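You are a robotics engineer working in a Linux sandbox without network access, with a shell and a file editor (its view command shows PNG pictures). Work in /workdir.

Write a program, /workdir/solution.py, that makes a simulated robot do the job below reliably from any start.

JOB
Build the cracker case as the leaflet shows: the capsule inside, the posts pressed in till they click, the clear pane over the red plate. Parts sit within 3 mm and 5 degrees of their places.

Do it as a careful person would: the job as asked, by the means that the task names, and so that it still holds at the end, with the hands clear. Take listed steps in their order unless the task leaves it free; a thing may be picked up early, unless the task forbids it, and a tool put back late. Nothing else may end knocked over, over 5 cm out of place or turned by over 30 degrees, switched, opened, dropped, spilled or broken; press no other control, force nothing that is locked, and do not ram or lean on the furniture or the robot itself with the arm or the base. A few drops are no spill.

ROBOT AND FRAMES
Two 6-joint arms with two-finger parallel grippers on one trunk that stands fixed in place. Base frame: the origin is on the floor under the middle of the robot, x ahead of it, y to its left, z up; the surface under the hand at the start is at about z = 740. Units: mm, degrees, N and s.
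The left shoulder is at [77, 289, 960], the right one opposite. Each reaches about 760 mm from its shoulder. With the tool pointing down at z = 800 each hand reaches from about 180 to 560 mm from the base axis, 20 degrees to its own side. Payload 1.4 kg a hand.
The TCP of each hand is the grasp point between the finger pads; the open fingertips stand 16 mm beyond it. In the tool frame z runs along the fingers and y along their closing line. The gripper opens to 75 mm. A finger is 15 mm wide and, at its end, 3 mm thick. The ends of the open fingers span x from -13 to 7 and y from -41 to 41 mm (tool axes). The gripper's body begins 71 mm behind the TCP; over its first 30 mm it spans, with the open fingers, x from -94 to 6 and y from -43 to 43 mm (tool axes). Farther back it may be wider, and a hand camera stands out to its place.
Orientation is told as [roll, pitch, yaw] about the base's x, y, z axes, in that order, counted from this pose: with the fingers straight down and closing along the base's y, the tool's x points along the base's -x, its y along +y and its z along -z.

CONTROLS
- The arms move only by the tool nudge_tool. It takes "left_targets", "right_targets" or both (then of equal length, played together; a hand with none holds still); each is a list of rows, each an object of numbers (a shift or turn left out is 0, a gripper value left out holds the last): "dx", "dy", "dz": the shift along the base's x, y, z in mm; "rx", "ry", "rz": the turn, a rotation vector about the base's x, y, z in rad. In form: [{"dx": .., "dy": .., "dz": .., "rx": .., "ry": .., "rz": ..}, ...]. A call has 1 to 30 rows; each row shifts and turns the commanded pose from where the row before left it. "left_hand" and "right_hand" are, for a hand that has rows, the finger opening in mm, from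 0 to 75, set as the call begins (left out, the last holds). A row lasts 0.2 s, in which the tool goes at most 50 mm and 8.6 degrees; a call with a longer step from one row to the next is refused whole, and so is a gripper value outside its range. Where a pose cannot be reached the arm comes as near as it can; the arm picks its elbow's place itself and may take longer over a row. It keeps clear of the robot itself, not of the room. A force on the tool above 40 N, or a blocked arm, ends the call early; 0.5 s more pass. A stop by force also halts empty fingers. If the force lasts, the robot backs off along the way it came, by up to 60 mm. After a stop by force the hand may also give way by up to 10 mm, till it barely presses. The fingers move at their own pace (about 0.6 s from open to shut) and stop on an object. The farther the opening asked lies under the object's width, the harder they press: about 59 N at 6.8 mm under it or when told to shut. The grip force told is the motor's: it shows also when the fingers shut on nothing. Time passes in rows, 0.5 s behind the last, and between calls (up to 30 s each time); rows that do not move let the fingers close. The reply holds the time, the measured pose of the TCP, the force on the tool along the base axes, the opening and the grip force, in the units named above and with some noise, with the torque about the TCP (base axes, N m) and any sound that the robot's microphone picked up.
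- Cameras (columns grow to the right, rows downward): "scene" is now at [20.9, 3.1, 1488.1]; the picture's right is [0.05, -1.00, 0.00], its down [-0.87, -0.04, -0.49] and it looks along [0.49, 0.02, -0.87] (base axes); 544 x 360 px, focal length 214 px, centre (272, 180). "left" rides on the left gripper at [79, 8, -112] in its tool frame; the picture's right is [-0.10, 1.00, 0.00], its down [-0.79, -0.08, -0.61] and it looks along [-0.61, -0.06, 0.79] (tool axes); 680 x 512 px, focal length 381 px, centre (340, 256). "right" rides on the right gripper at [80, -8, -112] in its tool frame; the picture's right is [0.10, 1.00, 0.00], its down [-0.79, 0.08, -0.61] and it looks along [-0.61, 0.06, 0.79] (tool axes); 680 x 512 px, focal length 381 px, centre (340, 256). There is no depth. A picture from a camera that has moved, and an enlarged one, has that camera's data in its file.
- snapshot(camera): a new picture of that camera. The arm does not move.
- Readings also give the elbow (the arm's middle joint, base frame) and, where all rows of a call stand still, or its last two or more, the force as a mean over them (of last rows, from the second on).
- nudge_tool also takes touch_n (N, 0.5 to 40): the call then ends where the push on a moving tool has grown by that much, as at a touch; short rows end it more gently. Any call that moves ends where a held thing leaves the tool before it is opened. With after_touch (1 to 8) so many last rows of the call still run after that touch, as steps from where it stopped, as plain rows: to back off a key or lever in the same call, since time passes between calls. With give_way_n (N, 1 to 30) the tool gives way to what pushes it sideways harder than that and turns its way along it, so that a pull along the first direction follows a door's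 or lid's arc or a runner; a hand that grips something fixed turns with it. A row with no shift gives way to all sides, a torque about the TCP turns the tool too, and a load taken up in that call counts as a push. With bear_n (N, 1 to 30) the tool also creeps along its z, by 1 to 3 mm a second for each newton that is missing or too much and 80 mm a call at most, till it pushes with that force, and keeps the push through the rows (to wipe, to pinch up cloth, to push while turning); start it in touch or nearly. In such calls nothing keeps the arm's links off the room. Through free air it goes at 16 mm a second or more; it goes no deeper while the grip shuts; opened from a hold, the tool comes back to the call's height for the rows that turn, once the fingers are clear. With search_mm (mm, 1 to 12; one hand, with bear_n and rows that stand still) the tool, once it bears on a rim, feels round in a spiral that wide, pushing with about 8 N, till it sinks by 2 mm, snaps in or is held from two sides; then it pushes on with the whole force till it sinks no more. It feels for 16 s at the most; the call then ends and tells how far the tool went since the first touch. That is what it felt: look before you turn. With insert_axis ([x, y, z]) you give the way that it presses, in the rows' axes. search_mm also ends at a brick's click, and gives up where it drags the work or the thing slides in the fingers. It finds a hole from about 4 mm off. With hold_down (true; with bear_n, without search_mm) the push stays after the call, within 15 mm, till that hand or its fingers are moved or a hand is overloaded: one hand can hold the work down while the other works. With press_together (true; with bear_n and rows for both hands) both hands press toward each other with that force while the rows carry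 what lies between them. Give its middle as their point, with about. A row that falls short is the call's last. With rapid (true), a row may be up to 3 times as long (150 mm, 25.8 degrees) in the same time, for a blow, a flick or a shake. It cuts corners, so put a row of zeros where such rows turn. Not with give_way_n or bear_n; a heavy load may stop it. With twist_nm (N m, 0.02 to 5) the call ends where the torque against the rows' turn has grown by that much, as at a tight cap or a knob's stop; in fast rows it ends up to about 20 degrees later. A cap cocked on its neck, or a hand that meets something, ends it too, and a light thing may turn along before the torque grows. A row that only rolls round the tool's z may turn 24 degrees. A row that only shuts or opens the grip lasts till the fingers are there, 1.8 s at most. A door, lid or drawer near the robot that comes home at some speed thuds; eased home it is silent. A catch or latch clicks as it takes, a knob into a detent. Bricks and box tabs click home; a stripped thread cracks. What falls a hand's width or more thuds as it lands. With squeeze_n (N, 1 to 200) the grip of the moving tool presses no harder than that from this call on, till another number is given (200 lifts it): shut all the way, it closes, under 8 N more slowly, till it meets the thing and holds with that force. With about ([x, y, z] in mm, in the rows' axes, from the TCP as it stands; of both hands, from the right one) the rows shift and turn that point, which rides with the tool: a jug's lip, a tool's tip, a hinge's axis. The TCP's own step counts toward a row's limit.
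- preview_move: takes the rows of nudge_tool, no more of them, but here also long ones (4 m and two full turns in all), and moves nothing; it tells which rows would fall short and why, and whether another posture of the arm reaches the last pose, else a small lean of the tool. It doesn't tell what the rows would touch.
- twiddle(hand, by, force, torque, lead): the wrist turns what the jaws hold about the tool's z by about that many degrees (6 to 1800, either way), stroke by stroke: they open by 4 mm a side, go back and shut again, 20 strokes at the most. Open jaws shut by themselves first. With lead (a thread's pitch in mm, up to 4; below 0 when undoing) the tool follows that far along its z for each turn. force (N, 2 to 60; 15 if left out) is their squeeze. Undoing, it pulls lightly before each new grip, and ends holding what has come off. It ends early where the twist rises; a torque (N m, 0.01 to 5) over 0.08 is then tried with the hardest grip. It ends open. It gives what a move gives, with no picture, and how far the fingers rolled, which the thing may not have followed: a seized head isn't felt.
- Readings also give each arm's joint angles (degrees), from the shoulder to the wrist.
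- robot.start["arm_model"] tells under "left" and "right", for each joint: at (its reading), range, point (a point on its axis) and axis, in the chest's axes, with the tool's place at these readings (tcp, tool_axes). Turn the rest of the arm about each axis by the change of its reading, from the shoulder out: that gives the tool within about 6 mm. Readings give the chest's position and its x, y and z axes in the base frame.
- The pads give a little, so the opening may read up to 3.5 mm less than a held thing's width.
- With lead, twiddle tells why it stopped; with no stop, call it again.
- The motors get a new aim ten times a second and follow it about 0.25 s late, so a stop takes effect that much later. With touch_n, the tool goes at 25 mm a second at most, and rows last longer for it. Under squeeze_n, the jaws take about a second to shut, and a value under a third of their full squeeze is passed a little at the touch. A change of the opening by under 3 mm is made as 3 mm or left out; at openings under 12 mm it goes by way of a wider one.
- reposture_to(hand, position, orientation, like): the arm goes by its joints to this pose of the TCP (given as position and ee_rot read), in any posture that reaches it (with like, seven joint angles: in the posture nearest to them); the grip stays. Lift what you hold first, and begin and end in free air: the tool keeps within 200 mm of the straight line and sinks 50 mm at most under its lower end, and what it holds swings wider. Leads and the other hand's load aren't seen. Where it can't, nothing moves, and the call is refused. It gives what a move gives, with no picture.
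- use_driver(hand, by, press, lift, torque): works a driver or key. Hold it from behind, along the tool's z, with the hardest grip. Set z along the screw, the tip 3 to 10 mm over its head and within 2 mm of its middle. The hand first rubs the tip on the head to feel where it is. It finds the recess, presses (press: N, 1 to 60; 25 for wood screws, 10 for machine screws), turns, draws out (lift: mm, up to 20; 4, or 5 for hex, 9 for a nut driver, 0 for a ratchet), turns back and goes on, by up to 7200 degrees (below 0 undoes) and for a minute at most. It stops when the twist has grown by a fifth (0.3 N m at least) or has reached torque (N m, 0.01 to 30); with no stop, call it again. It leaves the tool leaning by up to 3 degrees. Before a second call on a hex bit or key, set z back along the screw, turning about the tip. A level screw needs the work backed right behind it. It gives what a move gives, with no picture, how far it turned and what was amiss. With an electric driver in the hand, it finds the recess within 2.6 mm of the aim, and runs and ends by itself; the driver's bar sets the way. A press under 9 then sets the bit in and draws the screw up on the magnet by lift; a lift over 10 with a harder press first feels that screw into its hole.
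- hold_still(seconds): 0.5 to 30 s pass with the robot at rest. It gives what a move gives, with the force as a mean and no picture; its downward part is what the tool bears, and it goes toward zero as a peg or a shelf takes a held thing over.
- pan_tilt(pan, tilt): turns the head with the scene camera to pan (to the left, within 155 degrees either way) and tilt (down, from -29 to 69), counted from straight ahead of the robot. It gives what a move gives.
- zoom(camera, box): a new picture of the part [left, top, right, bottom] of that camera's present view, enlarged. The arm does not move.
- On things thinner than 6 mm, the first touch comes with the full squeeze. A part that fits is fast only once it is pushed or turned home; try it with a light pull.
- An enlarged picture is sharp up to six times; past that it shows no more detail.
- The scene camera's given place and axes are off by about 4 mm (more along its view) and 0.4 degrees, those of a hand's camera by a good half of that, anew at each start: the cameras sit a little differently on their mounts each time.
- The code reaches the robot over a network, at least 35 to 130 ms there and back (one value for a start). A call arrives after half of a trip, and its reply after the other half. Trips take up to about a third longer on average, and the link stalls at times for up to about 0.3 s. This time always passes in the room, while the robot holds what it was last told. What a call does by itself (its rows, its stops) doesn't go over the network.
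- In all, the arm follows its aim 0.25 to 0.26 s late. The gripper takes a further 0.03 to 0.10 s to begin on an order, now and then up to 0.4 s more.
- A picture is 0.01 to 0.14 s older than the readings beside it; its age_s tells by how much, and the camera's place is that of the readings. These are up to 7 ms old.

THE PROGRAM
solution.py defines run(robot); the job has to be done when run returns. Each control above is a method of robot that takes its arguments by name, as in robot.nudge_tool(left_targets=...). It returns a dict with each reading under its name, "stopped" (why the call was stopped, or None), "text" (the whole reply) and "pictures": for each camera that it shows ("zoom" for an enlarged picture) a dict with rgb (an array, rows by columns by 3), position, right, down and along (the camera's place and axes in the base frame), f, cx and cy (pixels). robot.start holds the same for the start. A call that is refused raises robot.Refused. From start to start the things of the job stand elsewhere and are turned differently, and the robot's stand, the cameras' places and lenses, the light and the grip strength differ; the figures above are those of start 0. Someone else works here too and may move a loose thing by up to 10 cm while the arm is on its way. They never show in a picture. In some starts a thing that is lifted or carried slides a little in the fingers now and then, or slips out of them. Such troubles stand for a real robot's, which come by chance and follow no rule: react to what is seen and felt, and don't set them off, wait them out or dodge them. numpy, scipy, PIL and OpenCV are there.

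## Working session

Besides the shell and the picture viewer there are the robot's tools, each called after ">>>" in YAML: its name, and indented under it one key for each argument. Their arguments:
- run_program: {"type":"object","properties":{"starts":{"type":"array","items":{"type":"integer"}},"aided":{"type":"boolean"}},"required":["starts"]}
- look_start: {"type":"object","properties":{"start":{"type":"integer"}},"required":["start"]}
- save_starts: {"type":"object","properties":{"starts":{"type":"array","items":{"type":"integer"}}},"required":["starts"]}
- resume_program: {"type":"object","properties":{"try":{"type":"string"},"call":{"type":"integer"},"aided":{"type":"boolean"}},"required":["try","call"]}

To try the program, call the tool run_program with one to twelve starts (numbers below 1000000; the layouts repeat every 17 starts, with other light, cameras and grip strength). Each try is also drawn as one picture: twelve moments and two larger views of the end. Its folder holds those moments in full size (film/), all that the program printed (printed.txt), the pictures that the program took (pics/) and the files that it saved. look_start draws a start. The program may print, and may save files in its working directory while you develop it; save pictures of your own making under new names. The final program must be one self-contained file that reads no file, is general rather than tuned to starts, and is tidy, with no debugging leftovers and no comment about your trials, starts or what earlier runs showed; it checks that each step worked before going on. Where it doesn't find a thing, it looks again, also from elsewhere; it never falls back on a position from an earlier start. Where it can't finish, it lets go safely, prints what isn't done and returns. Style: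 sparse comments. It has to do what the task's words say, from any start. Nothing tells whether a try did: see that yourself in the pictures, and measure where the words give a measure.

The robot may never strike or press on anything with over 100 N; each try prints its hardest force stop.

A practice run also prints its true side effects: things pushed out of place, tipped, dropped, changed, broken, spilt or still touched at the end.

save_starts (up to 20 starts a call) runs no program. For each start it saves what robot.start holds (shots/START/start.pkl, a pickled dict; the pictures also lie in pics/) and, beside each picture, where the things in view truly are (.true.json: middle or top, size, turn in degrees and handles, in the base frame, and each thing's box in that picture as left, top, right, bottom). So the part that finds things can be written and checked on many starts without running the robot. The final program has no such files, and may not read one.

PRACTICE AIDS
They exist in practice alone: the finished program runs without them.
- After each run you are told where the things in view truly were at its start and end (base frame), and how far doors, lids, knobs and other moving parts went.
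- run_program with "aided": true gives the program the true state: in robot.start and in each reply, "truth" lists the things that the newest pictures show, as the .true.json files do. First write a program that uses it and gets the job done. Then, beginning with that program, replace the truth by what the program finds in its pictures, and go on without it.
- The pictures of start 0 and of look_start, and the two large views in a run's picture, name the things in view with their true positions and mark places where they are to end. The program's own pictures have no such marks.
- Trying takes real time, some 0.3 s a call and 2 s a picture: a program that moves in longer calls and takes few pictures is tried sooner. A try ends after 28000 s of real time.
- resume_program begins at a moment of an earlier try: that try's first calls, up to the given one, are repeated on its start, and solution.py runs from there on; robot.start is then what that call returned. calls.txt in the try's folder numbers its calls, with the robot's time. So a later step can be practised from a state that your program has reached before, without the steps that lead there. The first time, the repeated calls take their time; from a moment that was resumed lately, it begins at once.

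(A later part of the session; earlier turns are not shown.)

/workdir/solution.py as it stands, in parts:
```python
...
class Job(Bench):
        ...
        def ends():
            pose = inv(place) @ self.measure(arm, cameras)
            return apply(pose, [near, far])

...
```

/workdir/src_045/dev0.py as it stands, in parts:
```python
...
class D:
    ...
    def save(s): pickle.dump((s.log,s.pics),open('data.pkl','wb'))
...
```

View /tmp/m244.png

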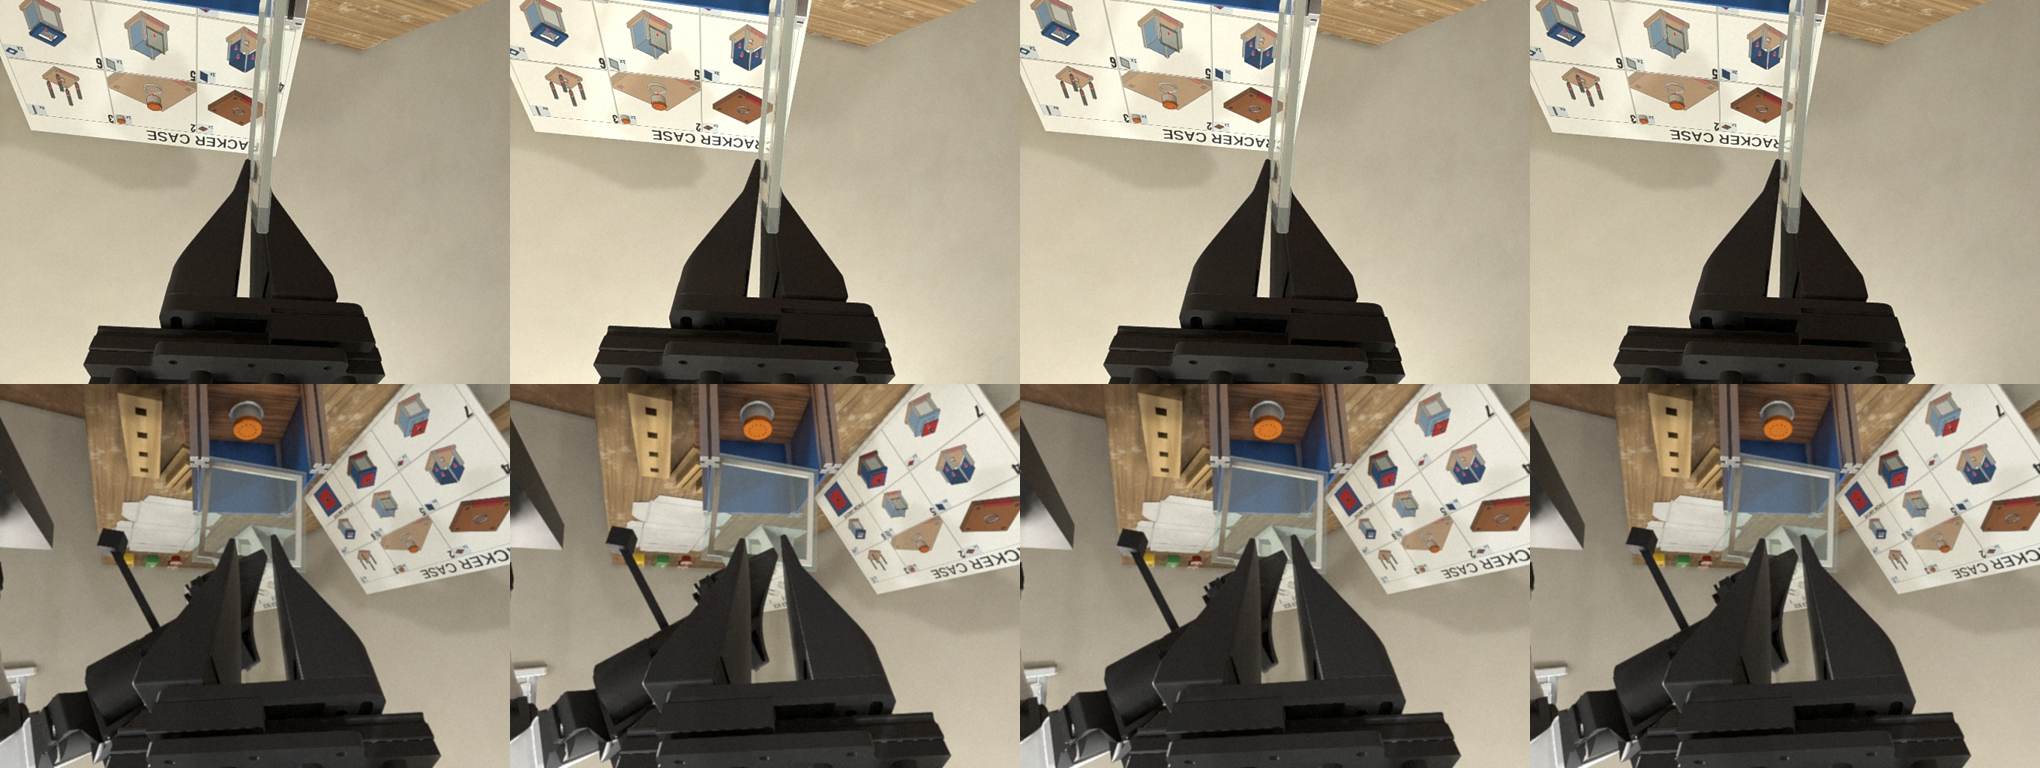

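```bash
cd /workdir && cmp final_045.py solution.py && cmp runs/045_start244/solution.py solution.py && echo same
```

```text
same
```

>>> run_program:
  starts: [187,175,177,179,202,224,261,212,217,180,181,186]

```text
start 187: the program ran to its end; ended at 655 s after 360 calls; force stops 0; side effects: none; picture: runs/047_start187/film.png
truly, at the start (base frame, mm): case plinth middle [524.0, -29.0, 755.0], turned 154.0 degrees; blue pane middle [576.0, -266.0, 814.0], turned -85.0 degrees; blue pane middle [441.0, -277.0, 814.0], turned -85.0 degrees; blue pane middle [531.0, -270.0, 814.0], turned -85.0 degrees; clear pane middle [486.0, -273.0, 814.0], turned -85.0 degrees; drying capsule middle [311.0, -65.0, 756.0], turned 99.0 degrees; top frame middle [399.0, 218.0, 750.0], turned 164.0 degrees; case lid middle [654.0, 306.0, 758.0], turned -67.0 degrees; slotted post middle [353.0, -143.0, 820.0], turned -98.0 degrees; slotted post middle [346.0, -195.0, 820.0], turned -98.0 degrees; slotted post middle [339.0, -246.0, 820.0], turned -98.0 degrees; slotted post middle [331.0, -298.0, 820.0], turned -98.0 degrees; post holder middle [342.0, -221.0, 751.0], turned -98.0 degrees; pane holder middle [508.0, -272.0, 757.0], turned -85.0 degrees; white cracker box lid flap middle [445.0, -424.0, 741.0], turned to 0.0 degrees (shut 90.0, open 0.0); white cracker box left lid wing middle [335.0, -517.0, 741.0], turned to 0.0 degrees (shut 90.0, open 0.0)
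truly, at the end (base frame, mm): case plinth middle [343.0, -13.0, 755.0], turned 177.0 degrees; blue pane middle [274.0, -9.0, 828.0], turned -93.0 degrees; drying capsule middle [343.0, -13.0, 780.0], turned 172.0 degrees; top frame middle [344.0, -13.0, 892.0], turned 177.0 degrees; case lid middle [344.0, -14.0, 914.0], turned -93.0 degrees; slotted post middle [270.0, -80.0, 822.0], turned -92.0 degrees; slotted post middle [277.0, 60.0, 822.0], turned -92.0 degrees; white cracker box left lid wing middle [335.0, -517.0, 741.0], turned to 0.0 degrees (shut 90.0, open 0.0); white cracker box left back ear middle [325.0, -621.0, 741.0], turned to 0.0 degrees (shut 90.0, open 0.0); white cracker box lid flap middle [445.0, -424.0, 741.0], turned to 0.0 degrees (shut 90.0, open 0.0); white cracker box lid middle [445.0, -520.0, 741.0], turned to 0.0 degrees (shut 90.0, open 0.0); post holder middle [341.0, -221.0, 751.0], turned -98.0 degrees; white cracker box back wall middle [445.0, -621.0, 741.0], turned to -0.0 degrees (shut 90.0, open 0.0); white cracker box left side middle [324.0, -727.0, 741.0], turned to 0.0 degrees (shut 90.0, open 0.0); pane holder middle [467.0, -277.0, 757.0], turned -100.0 degrees; white cracker box middle [445.0, -727.0, 741.0], turned 0.0 degrees
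truly, parts that move: white cracker box lid flap turns from 90 (shut) to 0 (open) degrees: 0 at the start, 0 to 0 on the way, 0 at the end; white cracker box left lid wing turns from 90 (shut) to 0 (open) degrees: 0 at the start, 0 to 0 on the way, 0 at the end; white cracker box lid turns from 90 (shut) to 0 (open) degrees: 0 at the start, 0 to 0 on the way, 0 at the end; white cracker box left back ear turns from 90 (shut) to 0 (open) degrees: 0 at the start, 0 to 0 on the way, 0 at the end; white cracker box right lid wing turns from 90 (shut) to 0 (open) degrees: 0 at the start, 0 to 0 on the way, 0 at the end; white cracker box back wall turns from 90 (shut) to 0 (open) degrees: -0 at the start, -0 to -0 on the way, -0 at the end; white cracker box left side turns from 90 (shut) to 0 (open) degrees: 0 at the start, 0 to 0 on the way, 0 at the end
The cracker case is built.

start 175: the program ran to its end; ended at 601 s after 325 calls; force stops 0; side effects: none; picture: runs/047_start175/film.png
truly, at the start (base frame, mm): case plinth middle [459.0, 31.0, 755.0], turned 29.0 degrees; blue pane middle [558.0, -215.0, 814.0], turned -107.0 degrees; blue pane middle [429.0, -177.0, 814.0], turned -107.0 degrees; blue pane middle [515.0, -202.0, 814.0], turned -107.0 degrees; clear pane middle [472.0, -190.0, 814.0], turned -107.0 degrees; drying capsule middle [289.0, 11.0, 756.0], turned 139.0 degrees; top frame middle [322.0, 326.0, 750.0], turned 98.0 degrees; case lid middle [508.0, 364.0, 758.0], turned -172.0 degrees; slotted post middle [310.0, -146.0, 820.0], turned -78.0 degrees; slotted post middle [320.0, -197.0, 820.0], turned -78.0 degrees; slotted post middle [331.0, -248.0, 820.0], turned -78.0 degrees; slotted post middle [342.0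, -299.0, 820.0], turned -78.0 degrees; white cracker box left lid wing middle [285.0, -467.0, 741.0], turned to 0.0 degrees (shut 90.0, open 0.0); white cracker box left back ear middle [275.0, -571.0, 741.0], turned to 0.0 degrees (shut 90.0, open 0.0); white cracker box lid middle [395.0, -470.0, 741.0], turned to 0.0 degrees (shut 90.0, open 0.0); white cracker box lid flap middle [395.0, -374.0, 741.0], turned to 0.0 degrees (shut 90.0, open 0.0)
truly, at the end (base frame, mm): case plinth middle [304.0, -6.0, 755.0], turned 11.0 degrees; blue pane middle [235.0, -19.0, 828.0], turned -79.0 degrees; top frame middle [304.0, -4.0, 892.0], turned 101.0 degrees; case lid middle [304.0, -4.0, 914.0], turned 101.0 degrees; slotted post middle [248.0, -87.0, 822.0], turned -169.0 degrees; slotted post middle [221.0, 50.0, 822.0], turned -79.0 degrees; white cracker box left lid wing middle [285.0, -467.0, 741.0], turned to 0.0 degrees (shut 90.0, open 0.0); white cracker box left back ear middle [275.0, -571.0, 741.0], turned to 0.0 degrees (shut 90.0, open 0.0); white cracker box lid middle [395.0, -470.0, 741.0], turned to 0.0 degrees (shut 90.0, open 0.0); white cracker box lid flap middle [395.0, -374.0, 741.0], turned to 0.0 degrees (shut 90.0, open 0.0); white cracker box back wall middle [395.0, -571.0, 741.0], turned to -0.0 degrees (shut 90.0, open 0.0); white cracker box left side middle [274.0, -677.0, 741.0], turned to 0.0 degrees (shut 90.0, open 0.0); post holder middle [325.0, -223.0, 751.0], turned -78.0 degrees; white cracker box middle [395.0, -677.0, 741.0], turned 0.0 degrees; white cracker box right lid wing middle [505.0, -467.0, 741.0], turned to 0.0 degrees (shut 90.0, open 0.0); white cracker box left front ear middle [274.0, -784.0, 741.0], turned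 to -0.0 degrees (shut 90.0, open 0.0)
truly, parts that move: white cracker box left lid wing turns from 90 (shut) to 0 (open) degrees: 0 at the start, 0 to 0 on the way, 0 at the end; white cracker box left back ear turns from 90 (shut) to 0 (open) degrees: 0 at the start, 0 to 0 on the way, 0 at the end; white cracker box lid turns from 90 (shut) to 0 (open) degrees: 0 at the start, 0 to 0 on the way, 0 at the end; white cracker box lid flap turns from 90 (shut) to 0 (open) degrees: 0 at the start, 0 to 0 on the way, 0 at the end; white cracker box left side turns from 90 (shut) to 0 (open) degrees: 0 at the start, 0 to 0 on the way, 0 at the end; white cracker box right lid wing turns from 90 (shut) to 0 (open) degrees: 0 at the start, 0 to 0 on the way, 0 at the end; white cracker box back wall turns from 90 (shut) to 0 (open) degrees: -0 at the start, -0 to -0 on the way, -0 at the end; white cracker box left front ear turns from 90 (shut) to 0 (open) degrees: -0 at the start, -0 to -0 on the way, -0 at the end
The cracker case is built.

start 177: the program ran to its end; ended at 646 s after 333 calls; force stops 0; side effects: none; picture: runs/047_start177/film.png
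truly, at the start (base frame, mm): case plinth middle [456.0, -104.0, 755.0], turned 99.0 degrees; blue pane middle [514.0, -291.0, 814.0], turned -86.0 degrees; blue pane middle [379.0, -301.0, 814.0], turned -86.0 degrees; blue pane middle [469.0, -294.0, 814.0], turned -86.0 degrees; clear pane middle [424.0, -298.0, 814.0], turned -86.0 degrees; drying capsule middle [275.0, -128.0, 756.0], turned 166.0 degrees; top frame middle [315.0, 173.0, 750.0], turned -93.0 degrees; case lid middle [605.0, 178.0, 758.0], turned -98.0 degrees; slotted post middle [298.0, -264.0, 820.0], turned -103.0 degrees; slotted post middle [286.0, -315.0, 820.0], turned -103.0 degrees; slotted post middle [275.0, -366.0, 820.0], turned -103.0 degrees; slotted post middle [263.0, -417.0, 820.0], turned -103.0 degrees; post holder middle [281.0, -340.0, 751.0], turned -103.0 degrees; pane holder middle [446.0, -296.0, 757.0], turned -86.0 degrees; white cracker box lid flap middle [395.0, -524.0, 741.0], turned to 0.0 degrees (shut 90.0, open 0.0); white cracker box left lid wing middle [285.0, -617.0, 741.0], turned to 0.0 degrees (shut 90.0, open 0.0)
truly, at the end (base frame, mm): case plinth middle [293.0, -109.0, 755.0], turned 87.0 degrees; blue pane middle [222.0, -105.0, 828.0], turned 87.0 degrees; drying capsule middle [292.0, -109.0, 780.0], turned -131.0 degrees; top frame middle [292.0, -109.0, 892.0], turned -94.0 degrees; case lid middle [293.0, -110.0, 914.0], turned 176.0 degrees; slotted post middle [226.0, -35.0, 822.0], turned -93.0 degrees; slotted post middle [218.0, -174.0, 822.0], turned 177.0 degrees; post holder middle [280.0, -340.0, 751.0], turned -103.0 degrees; white cracker box left lid wing middle [285.0, -617.0, 741.0], turned to 0.0 degrees (shut 90.0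, open 0.0); white cracker box lid flap middle [395.0, -524.0, 741.0], turned to 0.0 degrees (shut 90.0, open 0.0); white cracker box lid middle [395.0, -620.0, 741.0], turned to 0.0 degrees (shut 90.0, open 0.0); white cracker box left back ear middle [275.0, -721.0, 741.0], turned to 0.0 degrees (shut 90.0, open 0.0); pane holder middle [447.0, -296.0, 757.0], turned -86.0 degrees; white cracker box back wall middle [395.0, -721.0, 741.0], turned to -0.0 degrees (shut 90.0, open 0.0); white cracker box right lid wing middle [505.0, -617.0, 741.0], turned to 0.0 degrees (shut 90.0, open 0.0)
truly, parts that move: white cracker box lid flap turns from 90 (shut) to 0 (open) degrees: 0 at the start, 0 to 0 on the way, 0 at the end; white cracker box left lid wing turns from 90 (shut) to 0 (open) degrees: 0 at the start, 0 to 0 on the way, 0 at the end; white cracker box lid turns from 90 (shut) to 0 (open) degrees: 0 at the start, 0 to 0 on the way, 0 at the end; white cracker box left back ear turns from 90 (shut) to 0 (open) degrees: 0 at the start, 0 to 0 on the way, 0 at the end; white cracker box back wall turns from 90 (shut) to 0 (open) degrees: -0 at the start, -0 to -0 on the way, -0 at the end; white cracker box right lid wing turns from 90 (shut) to 0 (open) degrees: 0 at the start, 0 to 0 on the way, 0 at the end
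The cracker case is built.

start 179: the program ran to its end; ended at 633 s after 328 calls; force stops 0; side effects: none; picture: runs/047_start179/film.png
truly, at the start (base frame, mm): case plinth middle [512.0, -98.0, 755.0], turned -79.0 degrees; blue pane middle [556.0, -399.0, 814.0], turned -111.0 degrees; blue pane middle [430.0, -350.0, 814.0], turned -111.0 degrees; blue pane middle [514.0, -382.0, 814.0], turned -111.0 degrees; clear pane middle [472.0, -366.0, 814.0], turned -111.0 degrees; drying capsule middle [576.0, 52.0, 756.0], turned -23.0 degrees; top frame middle [374.0, 124.0, 750.0], turned -83.0 degrees; case lid middle [654.0, 166.0, 758.0], turned -96.0 degrees; slotted post middle [321.0, -218.0, 820.0], turned -89.0 degrees; slotted post middle [322.0, -270.0, 820.0], turned -89.0 degrees; slotted post middle [323.0, -322.0, 820.0], turned -89.0 degrees; slotted post middle [325.0, -374.0, 820.0], turned -89.0 degrees; white cracker box left lid wing middle [335.0, -617.0, 741.0], turned to 0.0 degrees (shut 90.0, open 0.0); post holder middle [323.0, -296.0, 751.0], turned -89.0 degrees; white cracker box lid flap middle [445.0, -524.0, 741.0], turned to 0.0 degrees (shut 90.0, open 0.0); white cracker box left back ear middle [325.0, -721.0, 741.0], turned to 0.0 degrees (shut 90.0, open 0.0)
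truly, at the end (base frame, mm): case plinth middle [344.0, -88.0, 755.0], turned -95.0 degrees; clear pane middle [275.0, -83.0, 828.0], turned -95.0 degrees; drying capsule middle [345.0, -88.0, 780.0], turned -36.0 degrees; top frame middle [345.0, -88.0, 892.0], turned -94.0 degrees; case lid middle [346.0, -88.0, 914.0], turned -94.0 degrees; slotted post middle [269.0, -152.0, 822.0], turned 176.0 degrees; slotted post middle [281.0, -12.0, 822.0], turned 86.0 degrees; post holder middle [323.0, -296.0, 751.0], turned -89.0 degrees; white cracker box left lid wing middle [335.0, -617.0, 741.0], turned to 0.0 degrees (shut 90.0, open 0.0); white cracker box lid flap middle [445.0, -524.0, 741.0], turned to 0.0 degrees (shut 90.0, open 0.0); pane holder middle [465.0, -366.0, 757.0], turned -112.0 degrees; white cracker box left back ear middle [325.0, -721.0, 741.0], turned to 0.0 degrees (shut 90.0, open 0.0); white cracker box lid middle [445.0, -620.0, 741.0], turned to 0.0 degrees (shut 90.0, open 0.0)
truly, parts that move: white cracker box left lid wing turns from 90 (shut) to 0 (open) degrees: 0 at the start, 0 to 0 on the way, 0 at the end; white cracker box lid flap turns from 90 (shut) to 0 (open) degrees: 0 at the start, 0 to 0 on the way, 0 at the end; white cracker box left back ear turns from 90 (shut) to 0 (open) degrees: 0 at the start, 0 to 0 on the way, 0 at the end; white cracker box lid turns from 90 (shut) to 0 (open) degrees: 0 at the start, 0 to 0 on the way, 0 at the end; white cracker box right lid wing turns from 90 (shut) to 0 (open) degrees: 0 at the start, 0 to 0 on the way, 0 at the end
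The cracker case is built.

start 202: the program ran to its end; ended at 585 s after 332 calls; force stops 0; side effects: none; picture: runs/047_start202/film.png
truly, at the start (base frame, mm): case plinth middle [479.0, -37.0, 755.0], turned 64.0 degrees; blue pane middle [525.0, -277.0, 814.0], turned -106.0 degrees; blue pane middle [395.0, -240.0, 814.0], turned -106.0 degrees; blue pane middle [482.0, -265.0, 814.0], turned -106.0 degrees; clear pane middle [438.0, -253.0, 814.0], turned -106.0 degrees; drying capsule middle [271.0, 34.0, 756.0], turned 46.0 degrees; top frame middle [353.0, 202.0, 750.0], turned -9.0 degrees; case lid middle [533.0, 175.0, 758.0], turned -172.0 degrees; slotted post middle [285.0, -197.0, 820.0], turned -98.0 degrees; slotted post middle [277.0, -249.0, 820.0], turned -98.0 degrees; slotted post middle [270.0, -300.0, 820.0], turned -98.0 degrees; slotted post middle [263.0, -352.0, 820.0], turned -98.0 degrees; post holder middle [274.0, -275.0, 751.0], turned -98.0 degrees; pane holder middle [460.0, -259.0, 757.0], turned -106.0 degrees; white cracker box lid flap middle [395.0, -474.0, 741.0], turned to 0.0 degrees (shut 90.0, open 0.0); white cracker box left lid wing middle [285.0, -567.0, 741.0], turned to 0.0 degrees (shut 90.0, open 0.0)
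truly, at the end (base frame, mm): case plinth middle [301.0, -51.0, 755.0], turned 87.0 degrees; blue pane middle [230.0, -48.0, 828.0], turned -93.0 degrees; drying capsule middle [301.0, -51.0, 780.0], turned 68.0 degrees; top frame middle [301.0, -51.0, 892.0], turned -3.0 degrees; case lid middle [301.0, -51.0, 914.0], turned 177.0 degrees; slotted post middle [227.0, -117.0, 822.0], turned -93.0 degrees; slotted post middle [234.0, 22.0, 822.0], turned -93.0 degrees; white cracker box left lid wing middle [285.0, -567.0, 741.0], turned to 0.0 degrees (shut 90.0, open 0.0); post holder middle [273.0, -275.0, 751.0], turned -98.0 degrees; white cracker box lid flap middle [395.0, -474.0, 741.0], turned to 0.0 degrees (shut 90.0, open 0.0); white cracker box lid middle [395.0, -570.0, 741.0], turned to 0.0 degrees (shut 90.0, open 0.0); white cracker box left back ear middle [275.0, -671.0, 741.0], turned to 0.0 degrees (shut 90.0, open 0.0); white cracker box back wall middle [395.0, -671.0, 741.0], turned to -0.0 degrees (shut 90.0, open 0.0); pane holder middle [461.0, -259.0, 757.0], turned -106.0 degrees; white cracker box right lid wing middle [505.0, -567.0, 741.0], turned to 0.0 degrees (shut 90.0, open 0.0); white cracker box left side middle [274.0, -777.0, 741.0], turned to 0.0 degrees (shut 90.0, open 0.0)
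truly, parts that move: white cracker box lid flap turns from 90 (shut) to 0 (open) degrees: 0 at the start, 0 to 0 on the way, 0 at the end; white cracker box left lid wing turns from 90 (shut) to 0 (open) degrees: 0 at the start, 0 to 0 on the way, 0 at the end; white cracker box lid turns from 90 (shut) to 0 (open) degrees: 0 at the start, 0 to 0 on the way, 0 at the end; white cracker box left back ear turns from 90 (shut) to 0 (open) degrees: 0 at the start, 0 to 0 on the way, 0 at the end; white cracker box right lid wing turns from 90 (shut) to 0 (open) degrees: 0 at the start, 0 to 0 on the way, 0 at the end; white cracker box back wall turns from 90 (shut) to 0 (open) degrees: -0 at the start, -0 to -0 on the way, -0 at the end; white cracker box left side turns from 90 (shut) to 0 (open) degrees: 0 at the start, 0 to 0 on the way, 0 at the end
The cracker case is built.

start 224: the program ran to its end; ended at 645 s after 377 calls; force stops 0; side effects: none; picture: runs/047_start224/film.png
truly, at the start (base frame, mm): case plinth middle [534.0, -98.0, 755.0], turned 1.0 degrees; blue pane middle [620.0, -331.0, 814.0], turned -113.0 degrees; blue pane middle [495.0, -279.0, 814.0], turned -113.0 degrees; blue pane middle [578.0, -313.0, 814.0], turned -113.0 degrees; clear pane middle [537.0, -296.0, 814.0], turned -113.0 degrees; drying capsule middle [346.0, -70.0, 756.0], turned 81.0 degrees; top frame middle [367.0, 135.0, 750.0], turned 174.0 degrees; case lid middle [653.0, 238.0, 758.0], turned 48.0 degrees; slotted post middle [321.0, -158.0, 820.0], turned -76.0 degrees; slotted post middle [334.0, -209.0, 820.0], turned -76.0 degrees; slotted post middle [346.0, -259.0, 820.0], turned -76.0 degrees; slotted post middle [359.0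, -310.0, 820.0], turned -76.0 degrees; post holder middle [340.0, -234.0, 751.0], turned -76.0 degrees; pane holder middle [558.0, -305.0, 757.0], turned -113.0 degrees; white cracker box lid flap middle [445.0, -474.0, 741.0], turned to 0.0 degrees (shut 90.0, open 0.0); white cracker box left lid wing middle [335.0, -567.0, 741.0], turned to 0.0 degrees (shut 90.0, open 0.0)
truly, at the end (base frame, mm): case plinth middle [456.0, -70.0, 755.0], turned -13.0 degrees; blue pane middle [388.0, -54.0, 828.0], turned -103.0 degrees; drying capsule middle [456.0, -70.0, 780.0], turned 50.0 degrees; top frame middle [456.0, -69.0, 892.0], turned 167.0 degrees; case lid middle [456.0, -69.0, 914.0], turned -13.0 degrees; slotted post middle [404.0, 15.0, 822.0], turned -103.0 degrees; slotted post middle [372.0, -121.0, 822.0], turned -13.0 degrees; white cracker box left lid wing middle [335.0, -567.0, 741.0], turned to 0.0 degrees (shut 90.0, open 0.0); white cracker box lid flap middle [445.0, -474.0, 741.0], turned to 0.0 degrees (shut 90.0, open 0.0); white cracker box left back ear middle [325.0, -671.0, 741.0], turned to 0.0 degrees (shut 90.0, open 0.0); post holder middle [340.0, -234.0, 751.0], turned -76.0 degrees; white cracker box lid middle [445.0, -570.0, 741.0], turned to 0.0 degrees (shut 90.0, open 0.0); white cracker box back wall middle [445.0, -671.0, 741.0], turned to -0.0 degrees (shut 90.0, open 0.0); white cracker box left side middle [324.0, -777.0, 741.0], turned to 0.0 degrees (shut 90.0, open 0.0); pane holder middle [519.0, -289.0, 757.0], turned -127.0 degrees
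truly, parts that move: white cracker box lid flap turns from 90 (shut) to 0 (open) degrees: 0 at the start, 0 to 0 on the way, 0 at the end; white cracker box left lid wing turns from 90 (shut) to 0 (open) degrees: 0 at the start, 0 to 0 on the way, 0 at the end; white cracker box lid turns from 90 (shut) to 0 (open) degrees: 0 at the start, 0 to 0 on the way, 0 at the end; white cracker box left back ear turns from 90 (shut) to 0 (open) degrees: 0 at the start, 0 to 0 on the way, 0 at the end; white cracker box right lid wing turns from 90 (shut) to 0 (open) degrees: 0 at the start, 0 to 0 on the way, 0 at the end; white cracker box back wall turns from 90 (shut) to 0 (open) degrees: -0 at the start, -0 to -0 on the way, -0 at the end; white cracker box left side turns from 90 (shut) to 0 (open) degrees: 0 at the start, 0 to 0 on the way, 0 at the end
The cracker case is built.

start 261: the program ran to its end; ended at 661 s after 351 calls; force stops 0; side effects: none; picture: runs/047_start261/film.png
truly, at the start (base frame, mm): case plinth middle [435.0, 135.0, 755.0], turned 177.0 degrees; blue pane middle [580.0, -180.0, 814.0], turned -101.0 degrees; blue pane middle [448.0, -153.0, 814.0], turned -101.0 degrees; blue pane middle [536.0, -171.0, 814.0], turned -101.0 degrees; clear pane middle [492.0, -162.0, 814.0], turned -101.0 degrees; drying capsule middle [553.0, -36.0, 756.0], turned -91.0 degrees; top frame middle [382.0, 351.0, 750.0], turned -96.0 degrees; case lid middle [559.0, 411.0, 758.0], turned 174.0 degrees; slotted post middle [325.0, -7.0, 820.0], turned -82.0 degrees; slotted post middle [332.0, -58.0, 820.0], turned -82.0 degrees; slotted post middle [339.0, -110.0, 820.0], turned -82.0 degrees; slotted post middle [346.0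, -161.0, 820.0], turned -82.0 degrees; white cracker box left lid wing middle [335.0, -417.0, 741.0], turned to 0.0 degrees (shut 90.0, open 0.0); white cracker box left back ear middle [325.0, -521.0, 741.0], turned to 0.0 degrees (shut 90.0, open 0.0); white cracker box lid middle [445.0, -420.0, 741.0], turned to 0.0 degrees (shut 90.0, open 0.0); white cracker box back wall middle [445.0, -521.0, 741.0], turned to -0.0 degrees (shut 90.0, open 0.0)
truly, at the end (base frame, mm): case plinth middle [454.0, 54.0, 755.0], turned -163.0 degrees; blue pane middle [388.0, 33.0, 828.0], turned -73.0 degrees; top frame middle [455.0, 54.0, 892.0], turned -73.0 degrees; case lid middle [456.0, 54.0, 914.0], turned 107.0 degrees; slotted post middle [367.0, 99.0, 822.0], turned -72.0 degrees; slotted post middle [409.0, -34.0, 822.0], turned -162.0 degrees; white cracker box left back ear middle [325.0, -521.0, 741.0], turned to 0.0 degrees (shut 90.0, open 0.0); white cracker box left lid wing middle [335.0, -417.0, 741.0], turned to 0.0 degrees (shut 90.0, open 0.0); white cracker box left side middle [325.0, -627.0, 741.0], turned to 0.0 degrees (shut 90.0, open 0.0); white cracker box back wall middle [445.0, -521.0, 741.0], turned to -0.0 degrees (shut 90.0, open 0.0); white cracker box lid middle [445.0, -420.0, 741.0], turned to 0.0 degrees (shut 90.0, open 0.0); white cracker box left front ear middle [325.0, -734.0, 741.0], turned to -0.0 degrees (shut 90.0, open 0.0); white cracker box middle [445.0, -627.0, 741.0], turned 0.0 degrees; white cracker box lid flap middle [445.0, -324.0, 741.0], turned to 0.0 degrees (shut 90.0, open 0.0)
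truly, parts that move: white cracker box left lid wing turns from 90 (shut) to 0 (open) degrees: 0 at the start, 0 to 0 on the way, 0 at the end; white cracker box left back ear turns from 90 (shut) to 0 (open) degrees: 0 at the start, 0 to 0 on the way, 0 at the end; white cracker box lid turns from 90 (shut) to 0 (open) degrees: 0 at the start, 0 to 0 on the way, 0 at the end; white cracker box back wall turns from 90 (shut) to 0 (open) degrees: -0 at the start, -0 to -0 on the way, -0 at the end; white cracker box left side turns from 90 (shut) to 0 (open) degrees: 0 at the start, 0 to 0 on the way, 0 at the end; white cracker box lid flap turns from 90 (shut) to 0 (open) degrees: 0 at the start, 0 to 0 on the way, 0 at the end; white cracker box right lid wing turns from 90 (shut) to 0 (open) degrees: 0 at the start, 0 to 0 on the way, 0 at the end; white cracker box left front ear turns from 90 (shut) to 0 (open) degrees: -0 at the start, -0 to -0 on the way, -0 at the end
The cracker case is built.

start 212: the program ran to its end; ended at 624 s after 336 calls; force stops 0; side effects: none; picture: runs/047_start212/film.png
truly, at the start (base frame, mm): case plinth middle [457.0, -28.0, 755.0], turned 176.0 degrees; blue pane middle [624.0, -268.0, 814.0], turned -85.0 degrees; blue pane middle [489.0, -279.0, 814.0], turned -85.0 degrees; blue pane middle [579.0, -271.0, 814.0], turned -85.0 degrees; clear pane middle [534.0, -275.0, 814.0], turned -85.0 degrees; drying capsule middle [633.0, -53.0, 756.0], turned 40.0 degrees; top frame middle [387.0, 202.0, 750.0], turned -89.0 degrees; case lid middle [578.0, 255.0, 758.0], turned 90.0 degrees; slotted post middle [391.0, -252.0, 820.0], turned -106.0 degrees; slotted post middle [377.0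, -302.0, 820.0], turned -106.0 degrees; slotted post middle [363.0, -352.0, 820.0], turned -106.0 degrees; slotted post middle [349.0, -402.0, 820.0], turned -106.0 degrees; white cracker box left lid wing middle [335.0, -567.0, 741.0], turned to 0.0 degrees (shut 90.0, open 0.0); white cracker box left back ear middle [325.0, -671.0, 741.0], turned to 0.0 degrees (shut 90.0, open 0.0); post holder middle [370.0, -327.0, 751.0], turned -106.0 degrees; white cracker box lid flap middle [445.0, -474.0, 741.0], turned to 0.0 degrees (shut 90.0, open 0.0)
truly, at the end (base frame, mm): case plinth middle [343.0, -72.0, 755.0], turned 179.0 degrees; blue pane middle [273.0, -71.0, 828.0], turned -91.0 degrees; drying capsule middle [343.0, -73.0, 780.0], turned 119.0 degrees; top frame middle [343.0, -73.0, 892.0], turned -91.0 degrees; case lid middle [343.0, -73.0, 914.0], turned -2.0 degrees; slotted post middle [274.0, -2.0, 822.0], turned -91.0 degrees; slotted post middle [271.0, -142.0, 822.0], turned -1.0 degrees; white cracker box left lid wing middle [335.0, -567.0, 741.0], turned to 0.0 degrees (shut 90.0, open 0.0); post holder middle [369.0, -327.0, 751.0], turned -106.0 degrees; white cracker box left back ear middle [325.0, -671.0, 741.0], turned to 0.0 degrees (shut 90.0, open 0.0); white cracker box lid flap middle [445.0, -474.0, 741.0], turned to 0.0 degrees (shut 90.0, open 0.0); white cracker box lid middle [445.0, -570.0, 741.0], turned to 0.0 degrees (shut 90.0, open 0.0); white cracker box back wall middle [445.0, -671.0, 741.0], turned to -0.0 degrees (shut 90.0, open 0.0); white cracker box left side middle [324.0, -777.0, 741.0], turned to 0.0 degrees (shut 90.0, open 0.0)
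truly, parts that move: white cracker box left lid wing turns from 90 (shut) to 0 (open) degrees: 0 at the start, 0 to 0 on the way, 0 at the end; white cracker box left back ear turns from 90 (shut) to 0 (open) degrees: 0 at the start, 0 to 0 on the way, 0 at the end; white cracker box lid flap turns from 90 (shut) to 0 (open) degrees: 0 at the start, 0 to 0 on the way, 0 at the end; white cracker box lid turns from 90 (shut) to 0 (open) degrees: 0 at the start, 0 to 0 on the way, 0 at the end; white cracker box right lid wing turns from 90 (shut) to 0 (open) degrees: 0 at the start, 0 to 0 on the way, 0 at the end; white cracker box back wall turns from 90 (shut) to 0 (open) degrees: -0 at the start, -0 to -0 on the way, -0 at the end; white cracker box left side turns from 90 (shut) to 0 (open) degrees: 0 at the start, 0 to 0 on the way, 0 at the end
The cracker case is built.

start 217: the program ran to its end; ended at 623 s after 351 calls; force stops 0; side effects: none; picture: runs/047_start217/film.png
truly, at the start (base frame, mm): case plinth middle [449.0, 88.0, 755.0], turned -85.0 degrees; blue pane middle [625.0, -153.0, 814.0], turned -99.0 degrees; blue pane middle [492.0, -130.0, 814.0], turned -99.0 degrees; blue pane middle [581.0, -145.0, 814.0], turned -99.0 degrees; clear pane middle [536.0, -138.0, 814.0], turned -99.0 degrees; drying capsule middle [592.0, 151.0, 756.0], turned 26.0 degrees; top frame middle [376.0, 294.0, 750.0], turned -87.0 degrees; case lid middle [571.0, 278.0, 758.0], turned 2.0 degrees; slotted post middle [384.0, -58.0, 820.0], turned -81.0 degrees; slotted post middle [392.0, -110.0, 820.0], turned -81.0 degrees; slotted post middle [401.0, -161.0, 820.0], turned -81.0 degrees; slotted post middle [409.0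, -212.0, 820.0], turned -81.0 degrees; white cracker box left lid wing middle [335.0, -417.0, 741.0], turned to 0.0 degrees (shut 90.0, open 0.0); white cracker box left back ear middle [325.0, -521.0, 741.0], turned to 0.0 degrees (shut 90.0, open 0.0); white cracker box lid middle [445.0, -420.0, 741.0], turned to 0.0 degrees (shut 90.0, open 0.0); white cracker box back wall middle [445.0, -521.0, 741.0], turned to -0.0 degrees (shut 90.0, open 0.0)
truly, at the end (base frame, mm): case plinth middle [343.0, 63.0, 755.0], turned -82.0 degrees; clear pane middle [275.0, 54.0, 828.0], turned -82.0 degrees; drying capsule middle [344.0, 63.0, 780.0], turned -35.0 degrees; top frame middle [345.0, 63.0, 892.0], turned -82.0 degrees; case lid middle [344.0, 63.0, 914.0], turned -82.0 degrees; slotted post middle [265.0, 122.0, 822.0], turned -81.0 degrees; slotted post middle [284.0, -16.0, 822.0], turned -82.0 degrees; white cracker box left back ear middle [325.0, -521.0, 741.0], turned to 0.0 degrees (shut 90.0, open 0.0); white cracker box left lid wing middle [335.0, -417.0, 741.0], turned to 0.0 degrees (shut 90.0, open 0.0); white cracker box left side middle [325.0, -627.0, 741.0], turned to 0.0 degrees (shut 90.0, open 0.0); white cracker box back wall middle [445.0, -521.0, 741.0], turned to -0.0 degrees (shut 90.0, open 0.0); white cracker box lid middle [445.0, -420.0, 741.0], turned to 0.0 degrees (shut 90.0, open 0.0); white cracker box middle [445.0, -627.0, 741.0], turned 0.0 degrees; white cracker box left front ear middle [325.0, -734.0, 741.0], turned to -0.0 degrees (shut 90.0, open 0.0); white cracker box lid flap middle [445.0, -324.0, 741.0], turned to 0.0 degrees (shut 90.0, open 0.0); white cracker box front wall middle [445.0, -732.0, 741.0],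 turned to -0.0 degrees (shut 90.0, open 0.0)
truly, parts that move: white cracker box left lid wing turns from 90 (shut) to 0 (open) degrees: 0 at the start, 0 to 0 on the way, 0 at the end; white cracker box left back ear turns from 90 (shut) to 0 (open) degrees: 0 at the start, 0 to 0 on the way, 0 at the end; white cracker box lid turns from 90 (shut) to 0 (open) degrees: 0 at the start, 0 to 0 on the way, 0 at the end; white cracker box back wall turns from 90 (shut) to 0 (open) degrees: -0 at the start, -0 to -0 on the way, -0 at the end; white cracker box left side turns from 90 (shut) to 0 (open) degrees: 0 at the start, 0 to 0 on the way, 0 at the end; white cracker box lid flap turns from 90 (shut) to 0 (open) degrees: 0 at the start, 0 to 0 on the way, 0 at the end; white cracker box right lid wing turns from 90 (shut) to 0 (open) degrees: 0 at the start, 0 to 0 on the way, 0 at the end; white cracker box left front ear turns from 90 (shut) to 0 (open) degrees: -0 at the start, -0 to -0 on the way, -0 at the end
The cracker case is built.

start 180: the program ran to its end; ended at 698 s after 410 calls; force stops 0; side effects: none; picture: runs/047_start180/film.png
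truly, at the start (base frame, mm): case plinth middle [548.0, -128.0, 755.0], turned -6.0 degrees; blue pane middle [622.0, -342.0, 814.0], turned -64.0 degrees; blue pane middle [501.0, -402.0, 814.0], turned -64.0 degrees; blue pane middle [582.0, -362.0, 814.0], turned -64.0 degrees; clear pane middle [542.0, -382.0, 814.0], turned -64.0 degrees; drying capsule middle [378.0, -81.0, 756.0], turned -67.0 degrees; top frame middle [435.0, 172.0, 750.0], turned -168.0 degrees; case lid middle [630.0, 95.0, 758.0], turned 156.0 degrees; slotted post middle [373.0, -261.0, 820.0], turned -88.0 degrees; slotted post middle [375.0, -313.0, 820.0], turned -88.0 degrees; slotted post middle [377.0, -365.0, 820.0], turned -88.0 degrees; slotted post middle [379.0, -417.0, 820.0], turned -88.0 degrees; white cracker box left lid wing middle [385.0, -617.0, 741.0], turned to 0.0 degrees (shut 90.0, open 0.0); post holder middle [376.0, -339.0, 751.0], turned -88.0 degrees; white cracker box left back ear middle [375.0, -721.0, 741.0], turned to 0.0 degrees (shut 90.0, open 0.0); white cracker box lid flap middle [495.0, -524.0, 741.0], turned to 0.0 degrees (shut 90.0, open 0.0)
truly, at the end (base frame, mm): case plinth middle [406.0, -118.0, 755.0], turned -9.0 degrees; blue pane middle [475.0, -128.0, 828.0], turned 81.0 degrees; blue pane middle [337.0, -107.0, 828.0], turned 81.0 degrees; clear pane middle [395.0, -186.0, 828.0], turned -9.0 degrees; drying capsule middle [405.0, -118.0, 780.0], turned -118.0 degrees; top frame middle [405.0, -118.0, 892.0], turned 171.0 degrees; case lid middle [405.0, -117.0, 914.0], turned 171.0 degrees; slotted post middle [348.0, -37.0, 822.0], turned 81.0 degrees; slotted post middle [464.0, -198.0, 822.0], turned -9.0 degrees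; slotted post middle [326.0, -175.0, 822.0], turned -9.0 degrees; post holder middle [375.0, -339.0, 751.0], turned -87.0 degrees; white cracker box left lid wing middle [385.0, -617.0, 741.0], turned to 0.0 degrees (shut 90.0, open 0.0); white cracker box lid flap middle [495.0, -524.0, 741.0], turned to 0.0 degrees (shut 90.0, open 0.0); white cracker box left back ear middle [375.0, -721.0, 741.0], turned to 0.0 degrees (shut 90.0, open 0.0); pane holder middle [531.0, -390.0, 757.0], turned -61.0 degrees; white cracker box lid middle [495.0, -620.0, 741.0], turned to 0.0 degrees (shut 90.0, open 0.0)
truly, parts that move: white cracker box left lid wing turns from 90 (shut) to 0 (open) degrees: 0 at the start, 0 to 0 on the way, 0 at the end; white cracker box left back ear turns from 90 (shut) to 0 (open) degrees: 0 at the start, 0 to 0 on the way, 0 at the end; white cracker box lid flap turns from 90 (shut) to 0 (open) degrees: 0 at the start, 0 to 0 on the way, 0 at the end; white cracker box right lid wing turns from 90 (shut) to 0 (open) degrees: 0 at the start, 0 to 0 on the way, 0 at the end; white cracker box lid turns from 90 (shut) to 0 (open) degrees: 0 at the start, 0 to 0 on the way, 0 at the end
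Mishap: the top frame does not sit in its place
The cracker case is built.

start 181: the program ran to its end; ended at 599 s after 330 calls; force stops 0; side effects: none; picture: runs/047_start181/film.png
truly, at the start (base frame, mm): case plinth middle [351.0, 48.0, 755.0], turned -166.0 degrees; blue pane middle [543.0, -225.0, 814.0], turned -104.0 degrees; blue pane middle [411.0, -193.0, 814.0], turned -104.0 degrees; blue pane middle [499.0, -214.0, 814.0], turned -104.0 degrees; clear pane middle [455.0, -203.0, 814.0], turned -104.0 degrees; drying capsule middle [550.0, -35.0, 756.0], turned -137.0 degrees; top frame middle [388.0, 282.0, 750.0], turned -93.0 degrees; case lid middle [581.0, 298.0, 758.0], turned -74.0 degrees; slotted post middle [299.0, -116.0, 820.0], turned -89.0 degrees; slotted post middle [300.0, -168.0, 820.0], turned -89.0 degrees; slotted post middle [301.0, -220.0, 820.0], turned -89.0 degrees; slotted post middle [302.0, -272.0, 820.0], turned -89.0 degrees; white cracker box left lid wing middle [285.0, -517.0, 741.0], turned to 0.0 degrees (shut 90.0, open 0.0); white cracker box lid flap middle [395.0, -424.0, 741.0], turned to 0.0 degrees (shut 90.0, open 0.0); white cracker box lid middle [395.0, -520.0, 741.0], turned to 0.0 degrees (shut 90.0, open 0.0); white cracker box left back ear middle [275.0, -621.0, 741.0], turned to 0.0 degrees (shut 90.0, open 0.0)
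truly, at the end (base frame, mm): case plinth middle [287.0, 22.0, 755.0], turned -175.0 degrees; blue pane middle [218.0, 14.0, 828.0], turned -85.0 degrees; top frame middle [288.0, 22.0, 892.0], turned -175.0 degrees; case lid middle [288.0, 21.0, 914.0], turned -175.0 degrees; slotted post middle [224.0, -55.0, 822.0], turned -174.0 degrees; slotted post middle [211.0, 84.0, 822.0], turned 6.0 degrees; white cracker box left lid wing middle [285.0, -517.0, 741.0], turned to 0.0 degrees (shut 90.0, open 0.0); white cracker box left back ear middle [275.0, -621.0, 741.0], turned to 0.0 degrees (shut 90.0, open 0.0); white cracker box lid flap middle [395.0, -424.0, 741.0], turned to 0.0 degrees (shut 90.0, open 0.0); white cracker box lid middle [395.0, -520.0, 741.0], turned to 0.0 degrees (shut 90.0, open 0.0); white cracker box back wall middle [395.0, -621.0, 741.0], turned to -0.0 degrees (shut 90.0, open 0.0); white cracker box left side middle [275.0, -727.0, 741.0], turned to 0.0 degrees (shut 90.0, open 0.0); post holder middle [300.0, -193.0, 751.0], turned -89.0 degrees; white cracker box right lid wing middle [506.0, -517.0, 741.0], turned to 0.0 degrees (shut 90.0, open 0.0); white cracker box middle [395.0, -727.0, 741.0], turned 0.0 degrees; white cracker box right back ear middle [516.0, -621.0, 741.0], turned to 0.0 degrees (shut 90.0, open 0.0)
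truly, parts that move: white cracker box left lid wing turns from 90 (shut) to 0 (open) degrees: 0 at the start, 0 to 0 on the way, 0 at the end; white cracker box lid flap turns from 90 (shut) to 0 (open) degrees: 0 at the start, 0 to 0 on the way, 0 at the end; white cracker box lid turns from 90 (shut) to 0 (open) degrees: 0 at the start, 0 to 0 on the way, 0 at the end; white cracker box left back ear turns from 90 (shut) to 0 (open) degrees: 0 at the start, 0 to 0 on the way, 0 at the end; white cracker box back wall turns from 90 (shut) to 0 (open) degrees: -0 at the start, -0 to -0 on the way, -0 at the end; white cracker box left side turns from 90 (shut) to 0 (open) degrees: 0 at the start, 0 to 0 on the way, 0 at the end; white cracker box right lid wing turns from 90 (shut) to 0 (open) degrees: 0 at the start, 0 to 0 on the way, 0 at the end; white cracker box right back ear turns from 90 (shut) to 0 (open) degrees: 0 at the start, 0 to 0 on the way, 0 at the end
The cracker case is built.

start 186: the program ran to its end; ended at 639 s after 350 calls; force stops 0; side effects: none; picture: runs/047_start186/film.png
truly, at the start (base frame, mm): case plinth middle [452.0, 83.0, 755.0], turned 103.0 degrees; blue pane middle [535.0, -123.0, 814.0], turned -85.0 degrees; blue pane middle [400.0, -134.0, 814.0], turned -85.0 degrees; blue pane middle [490.0, -127.0, 814.0], turned -85.0 degrees; clear pane middle [445.0, -130.0, 814.0], turned -85.0 degrees; drying capsule middle [280.0, 135.0, 756.0], turned -161.0 degrees; top frame middle [321.0, 319.0, 750.0], turned -97.0 degrees; case lid middle [504.0, 379.0, 758.0], turned -175.0 degrees; slotted post middle [295.0, -86.0, 820.0], turned -104.0 degrees; slotted post middle [282.0, -136.0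, 820.0], turned -104.0 degrees; slotted post middle [270.0, -187.0, 820.0], turned -104.0 degrees; slotted post middle [257.0, -237.0, 820.0], turned -104.0 degrees; white cracker box left lid wing middle [285.0, -417.0, 741.0], turned to 0.0 degrees (shut 90.0, open 0.0); white cracker box left back ear middle [275.0, -521.0, 741.0], turned to 0.0 degrees (shut 90.0, open 0.0); white cracker box lid middle [395.0, -420.0, 741.0], turned to 0.0 degrees (shut 90.0, open 0.0); white cracker box back wall middle [395.0, -521.0, 741.0], turned to -0.0 degrees (shut 90.0, open 0.0)
truly, at the end (base frame, mm): case plinth middle [296.0, 65.0, 755.0], turned 88.0 degrees; blue pane middle [297.0, 135.0, 828.0], turned -2.0 degrees; blue pane middle [226.0, 69.0, 828.0], turned -92.0 degrees; clear pane middle [365.0, 63.0, 828.0], turned -92.0 degrees; drying capsule middle [295.0, 66.0, 780.0], turned 141.0 degrees; top frame middle [296.0, 66.0, 892.0], turned -92.0 degrees; case lid middle [296.0, 65.0, 914.0], turned 88.0 degrees; slotted post middle [368.0, 133.0, 822.0], turned -2.0 degrees; slotted post middle [223.0, -2.0, 822.0], turned -92.0 degrees; slotted post middle [228.0, 138.0, 822.0], turned -1.0 degrees; white cracker box left back ear middle [275.0, -521.0, 741.0], turned to 0.0 degrees (shut 90.0, open 0.0); white cracker box left lid wing middle [285.0, -417.0, 741.0], turned to 0.0 degrees (shut 90.0, open 0.0); white cracker box left side middle [275.0, -627.0, 741.0], turned to 0.0 degrees (shut 90.0, open 0.0); white cracker box lid middle [395.0, -420.0, 741.0], turned to 0.0 degrees (shut 90.0, open 0.0); white cracker box back wall middle [395.0, -521.0, 741.0], turned to -0.0 degrees (shut 90.0, open 0.0); white cracker box lid flap middle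 [395.0, -324.0, 741.0], turned to 0.0 degrees (shut 90.0, open 0.0)
truly, parts that move: white cracker box left lid wing turns from 90 (shut) to 0 (open) degrees: 0 at the start, 0 to 0 on the way, 0 at the end; white cracker box left back ear turns from 90 (shut) to 0 (open) degrees: 0 at the start, 0 to 0 on the way, 0 at the end; white cracker box lid turns from 90 (shut) to 0 (open) degrees: 0 at the start, 0 to 0 on the way, 0 at the end; white cracker box back wall turns from 90 (shut) to 0 (open) degrees: -0 at the start, -0 to -0 on the way, -0 at the end; white cracker box left side turns from 90 (shut) to 0 (open) degrees: 0 at the start, 0 to 0 on the way, 0 at the end; white cracker box lid flap turns from 90 (shut) to 0 (open) degrees: 0 at the start, 0 to 0 on the way, 0 at the end
Mishap: the left arm was stopped: stopped in row 1 (left hand): the held thing left the tool; the commanded pose is now the measured one
The cracker case is built.
```

```bash
cd /workdir && python3 - <<'E'
from PIL import Image, ImageDraw
import glob
ds=sorted(glob.glob('runs/045_*'))+sorted(glob.glob('runs/047_*'))
W,H=330,250
im=Image.new('RGB',(W*6,H*4))
for i,d in enumerate(ds):
    f=sorted(glob.glob(d+'/film/*.png'))[-1]
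    a=Image.open(f).convert('RGB'); w,h=a.size
    a=a.crop((int(w*.28),int(h*.25),int(w*.78),int(h*.8))).resize((W,H),Image.LANCZOS)
    ImageDraw.Draw(a).text((4,4),d[-3:],fill=(255,255,0))
    im.paste(a,((i%6)*W,(i//6)*H))
im.save('/tmp/ends.png'); print(w,h)
E
grep -n "pan_tilt" runs/047_start186/calls.txt; ls runs/047_start186/pics | grep png | tail -42 | tr '\n' ' '; cmp solution.py runs/047_start186/solution.py && echo same
```

```text
640 400
5:5 9.3 s pan_tilt
318:318 581.2 s pan_tilt
283_right.png 291_right.png 292_left.png 294_right.png 295_left.png 297_right.png 298_left.png 301_right.png 302_left.png 304_right.png 305_left.png 307_right.png 308_left.png 311_right.png 312_left.png 316_right.png 317_left.png 321_left.png 323_left.png 331_left.png 332_right.png 334_left.png 335_right.png 337_left.png 338_right.png 343_left.png 344_right.png 347_left.png 350_left.png 363_scene.png 364_zoom.png 365_zoom.png 367_left.png 369_left.png 375_left.png 376_right.png 378_left.png 379_right.png 382_left.png 383_right.png 388_left.png 389_right.png same
```

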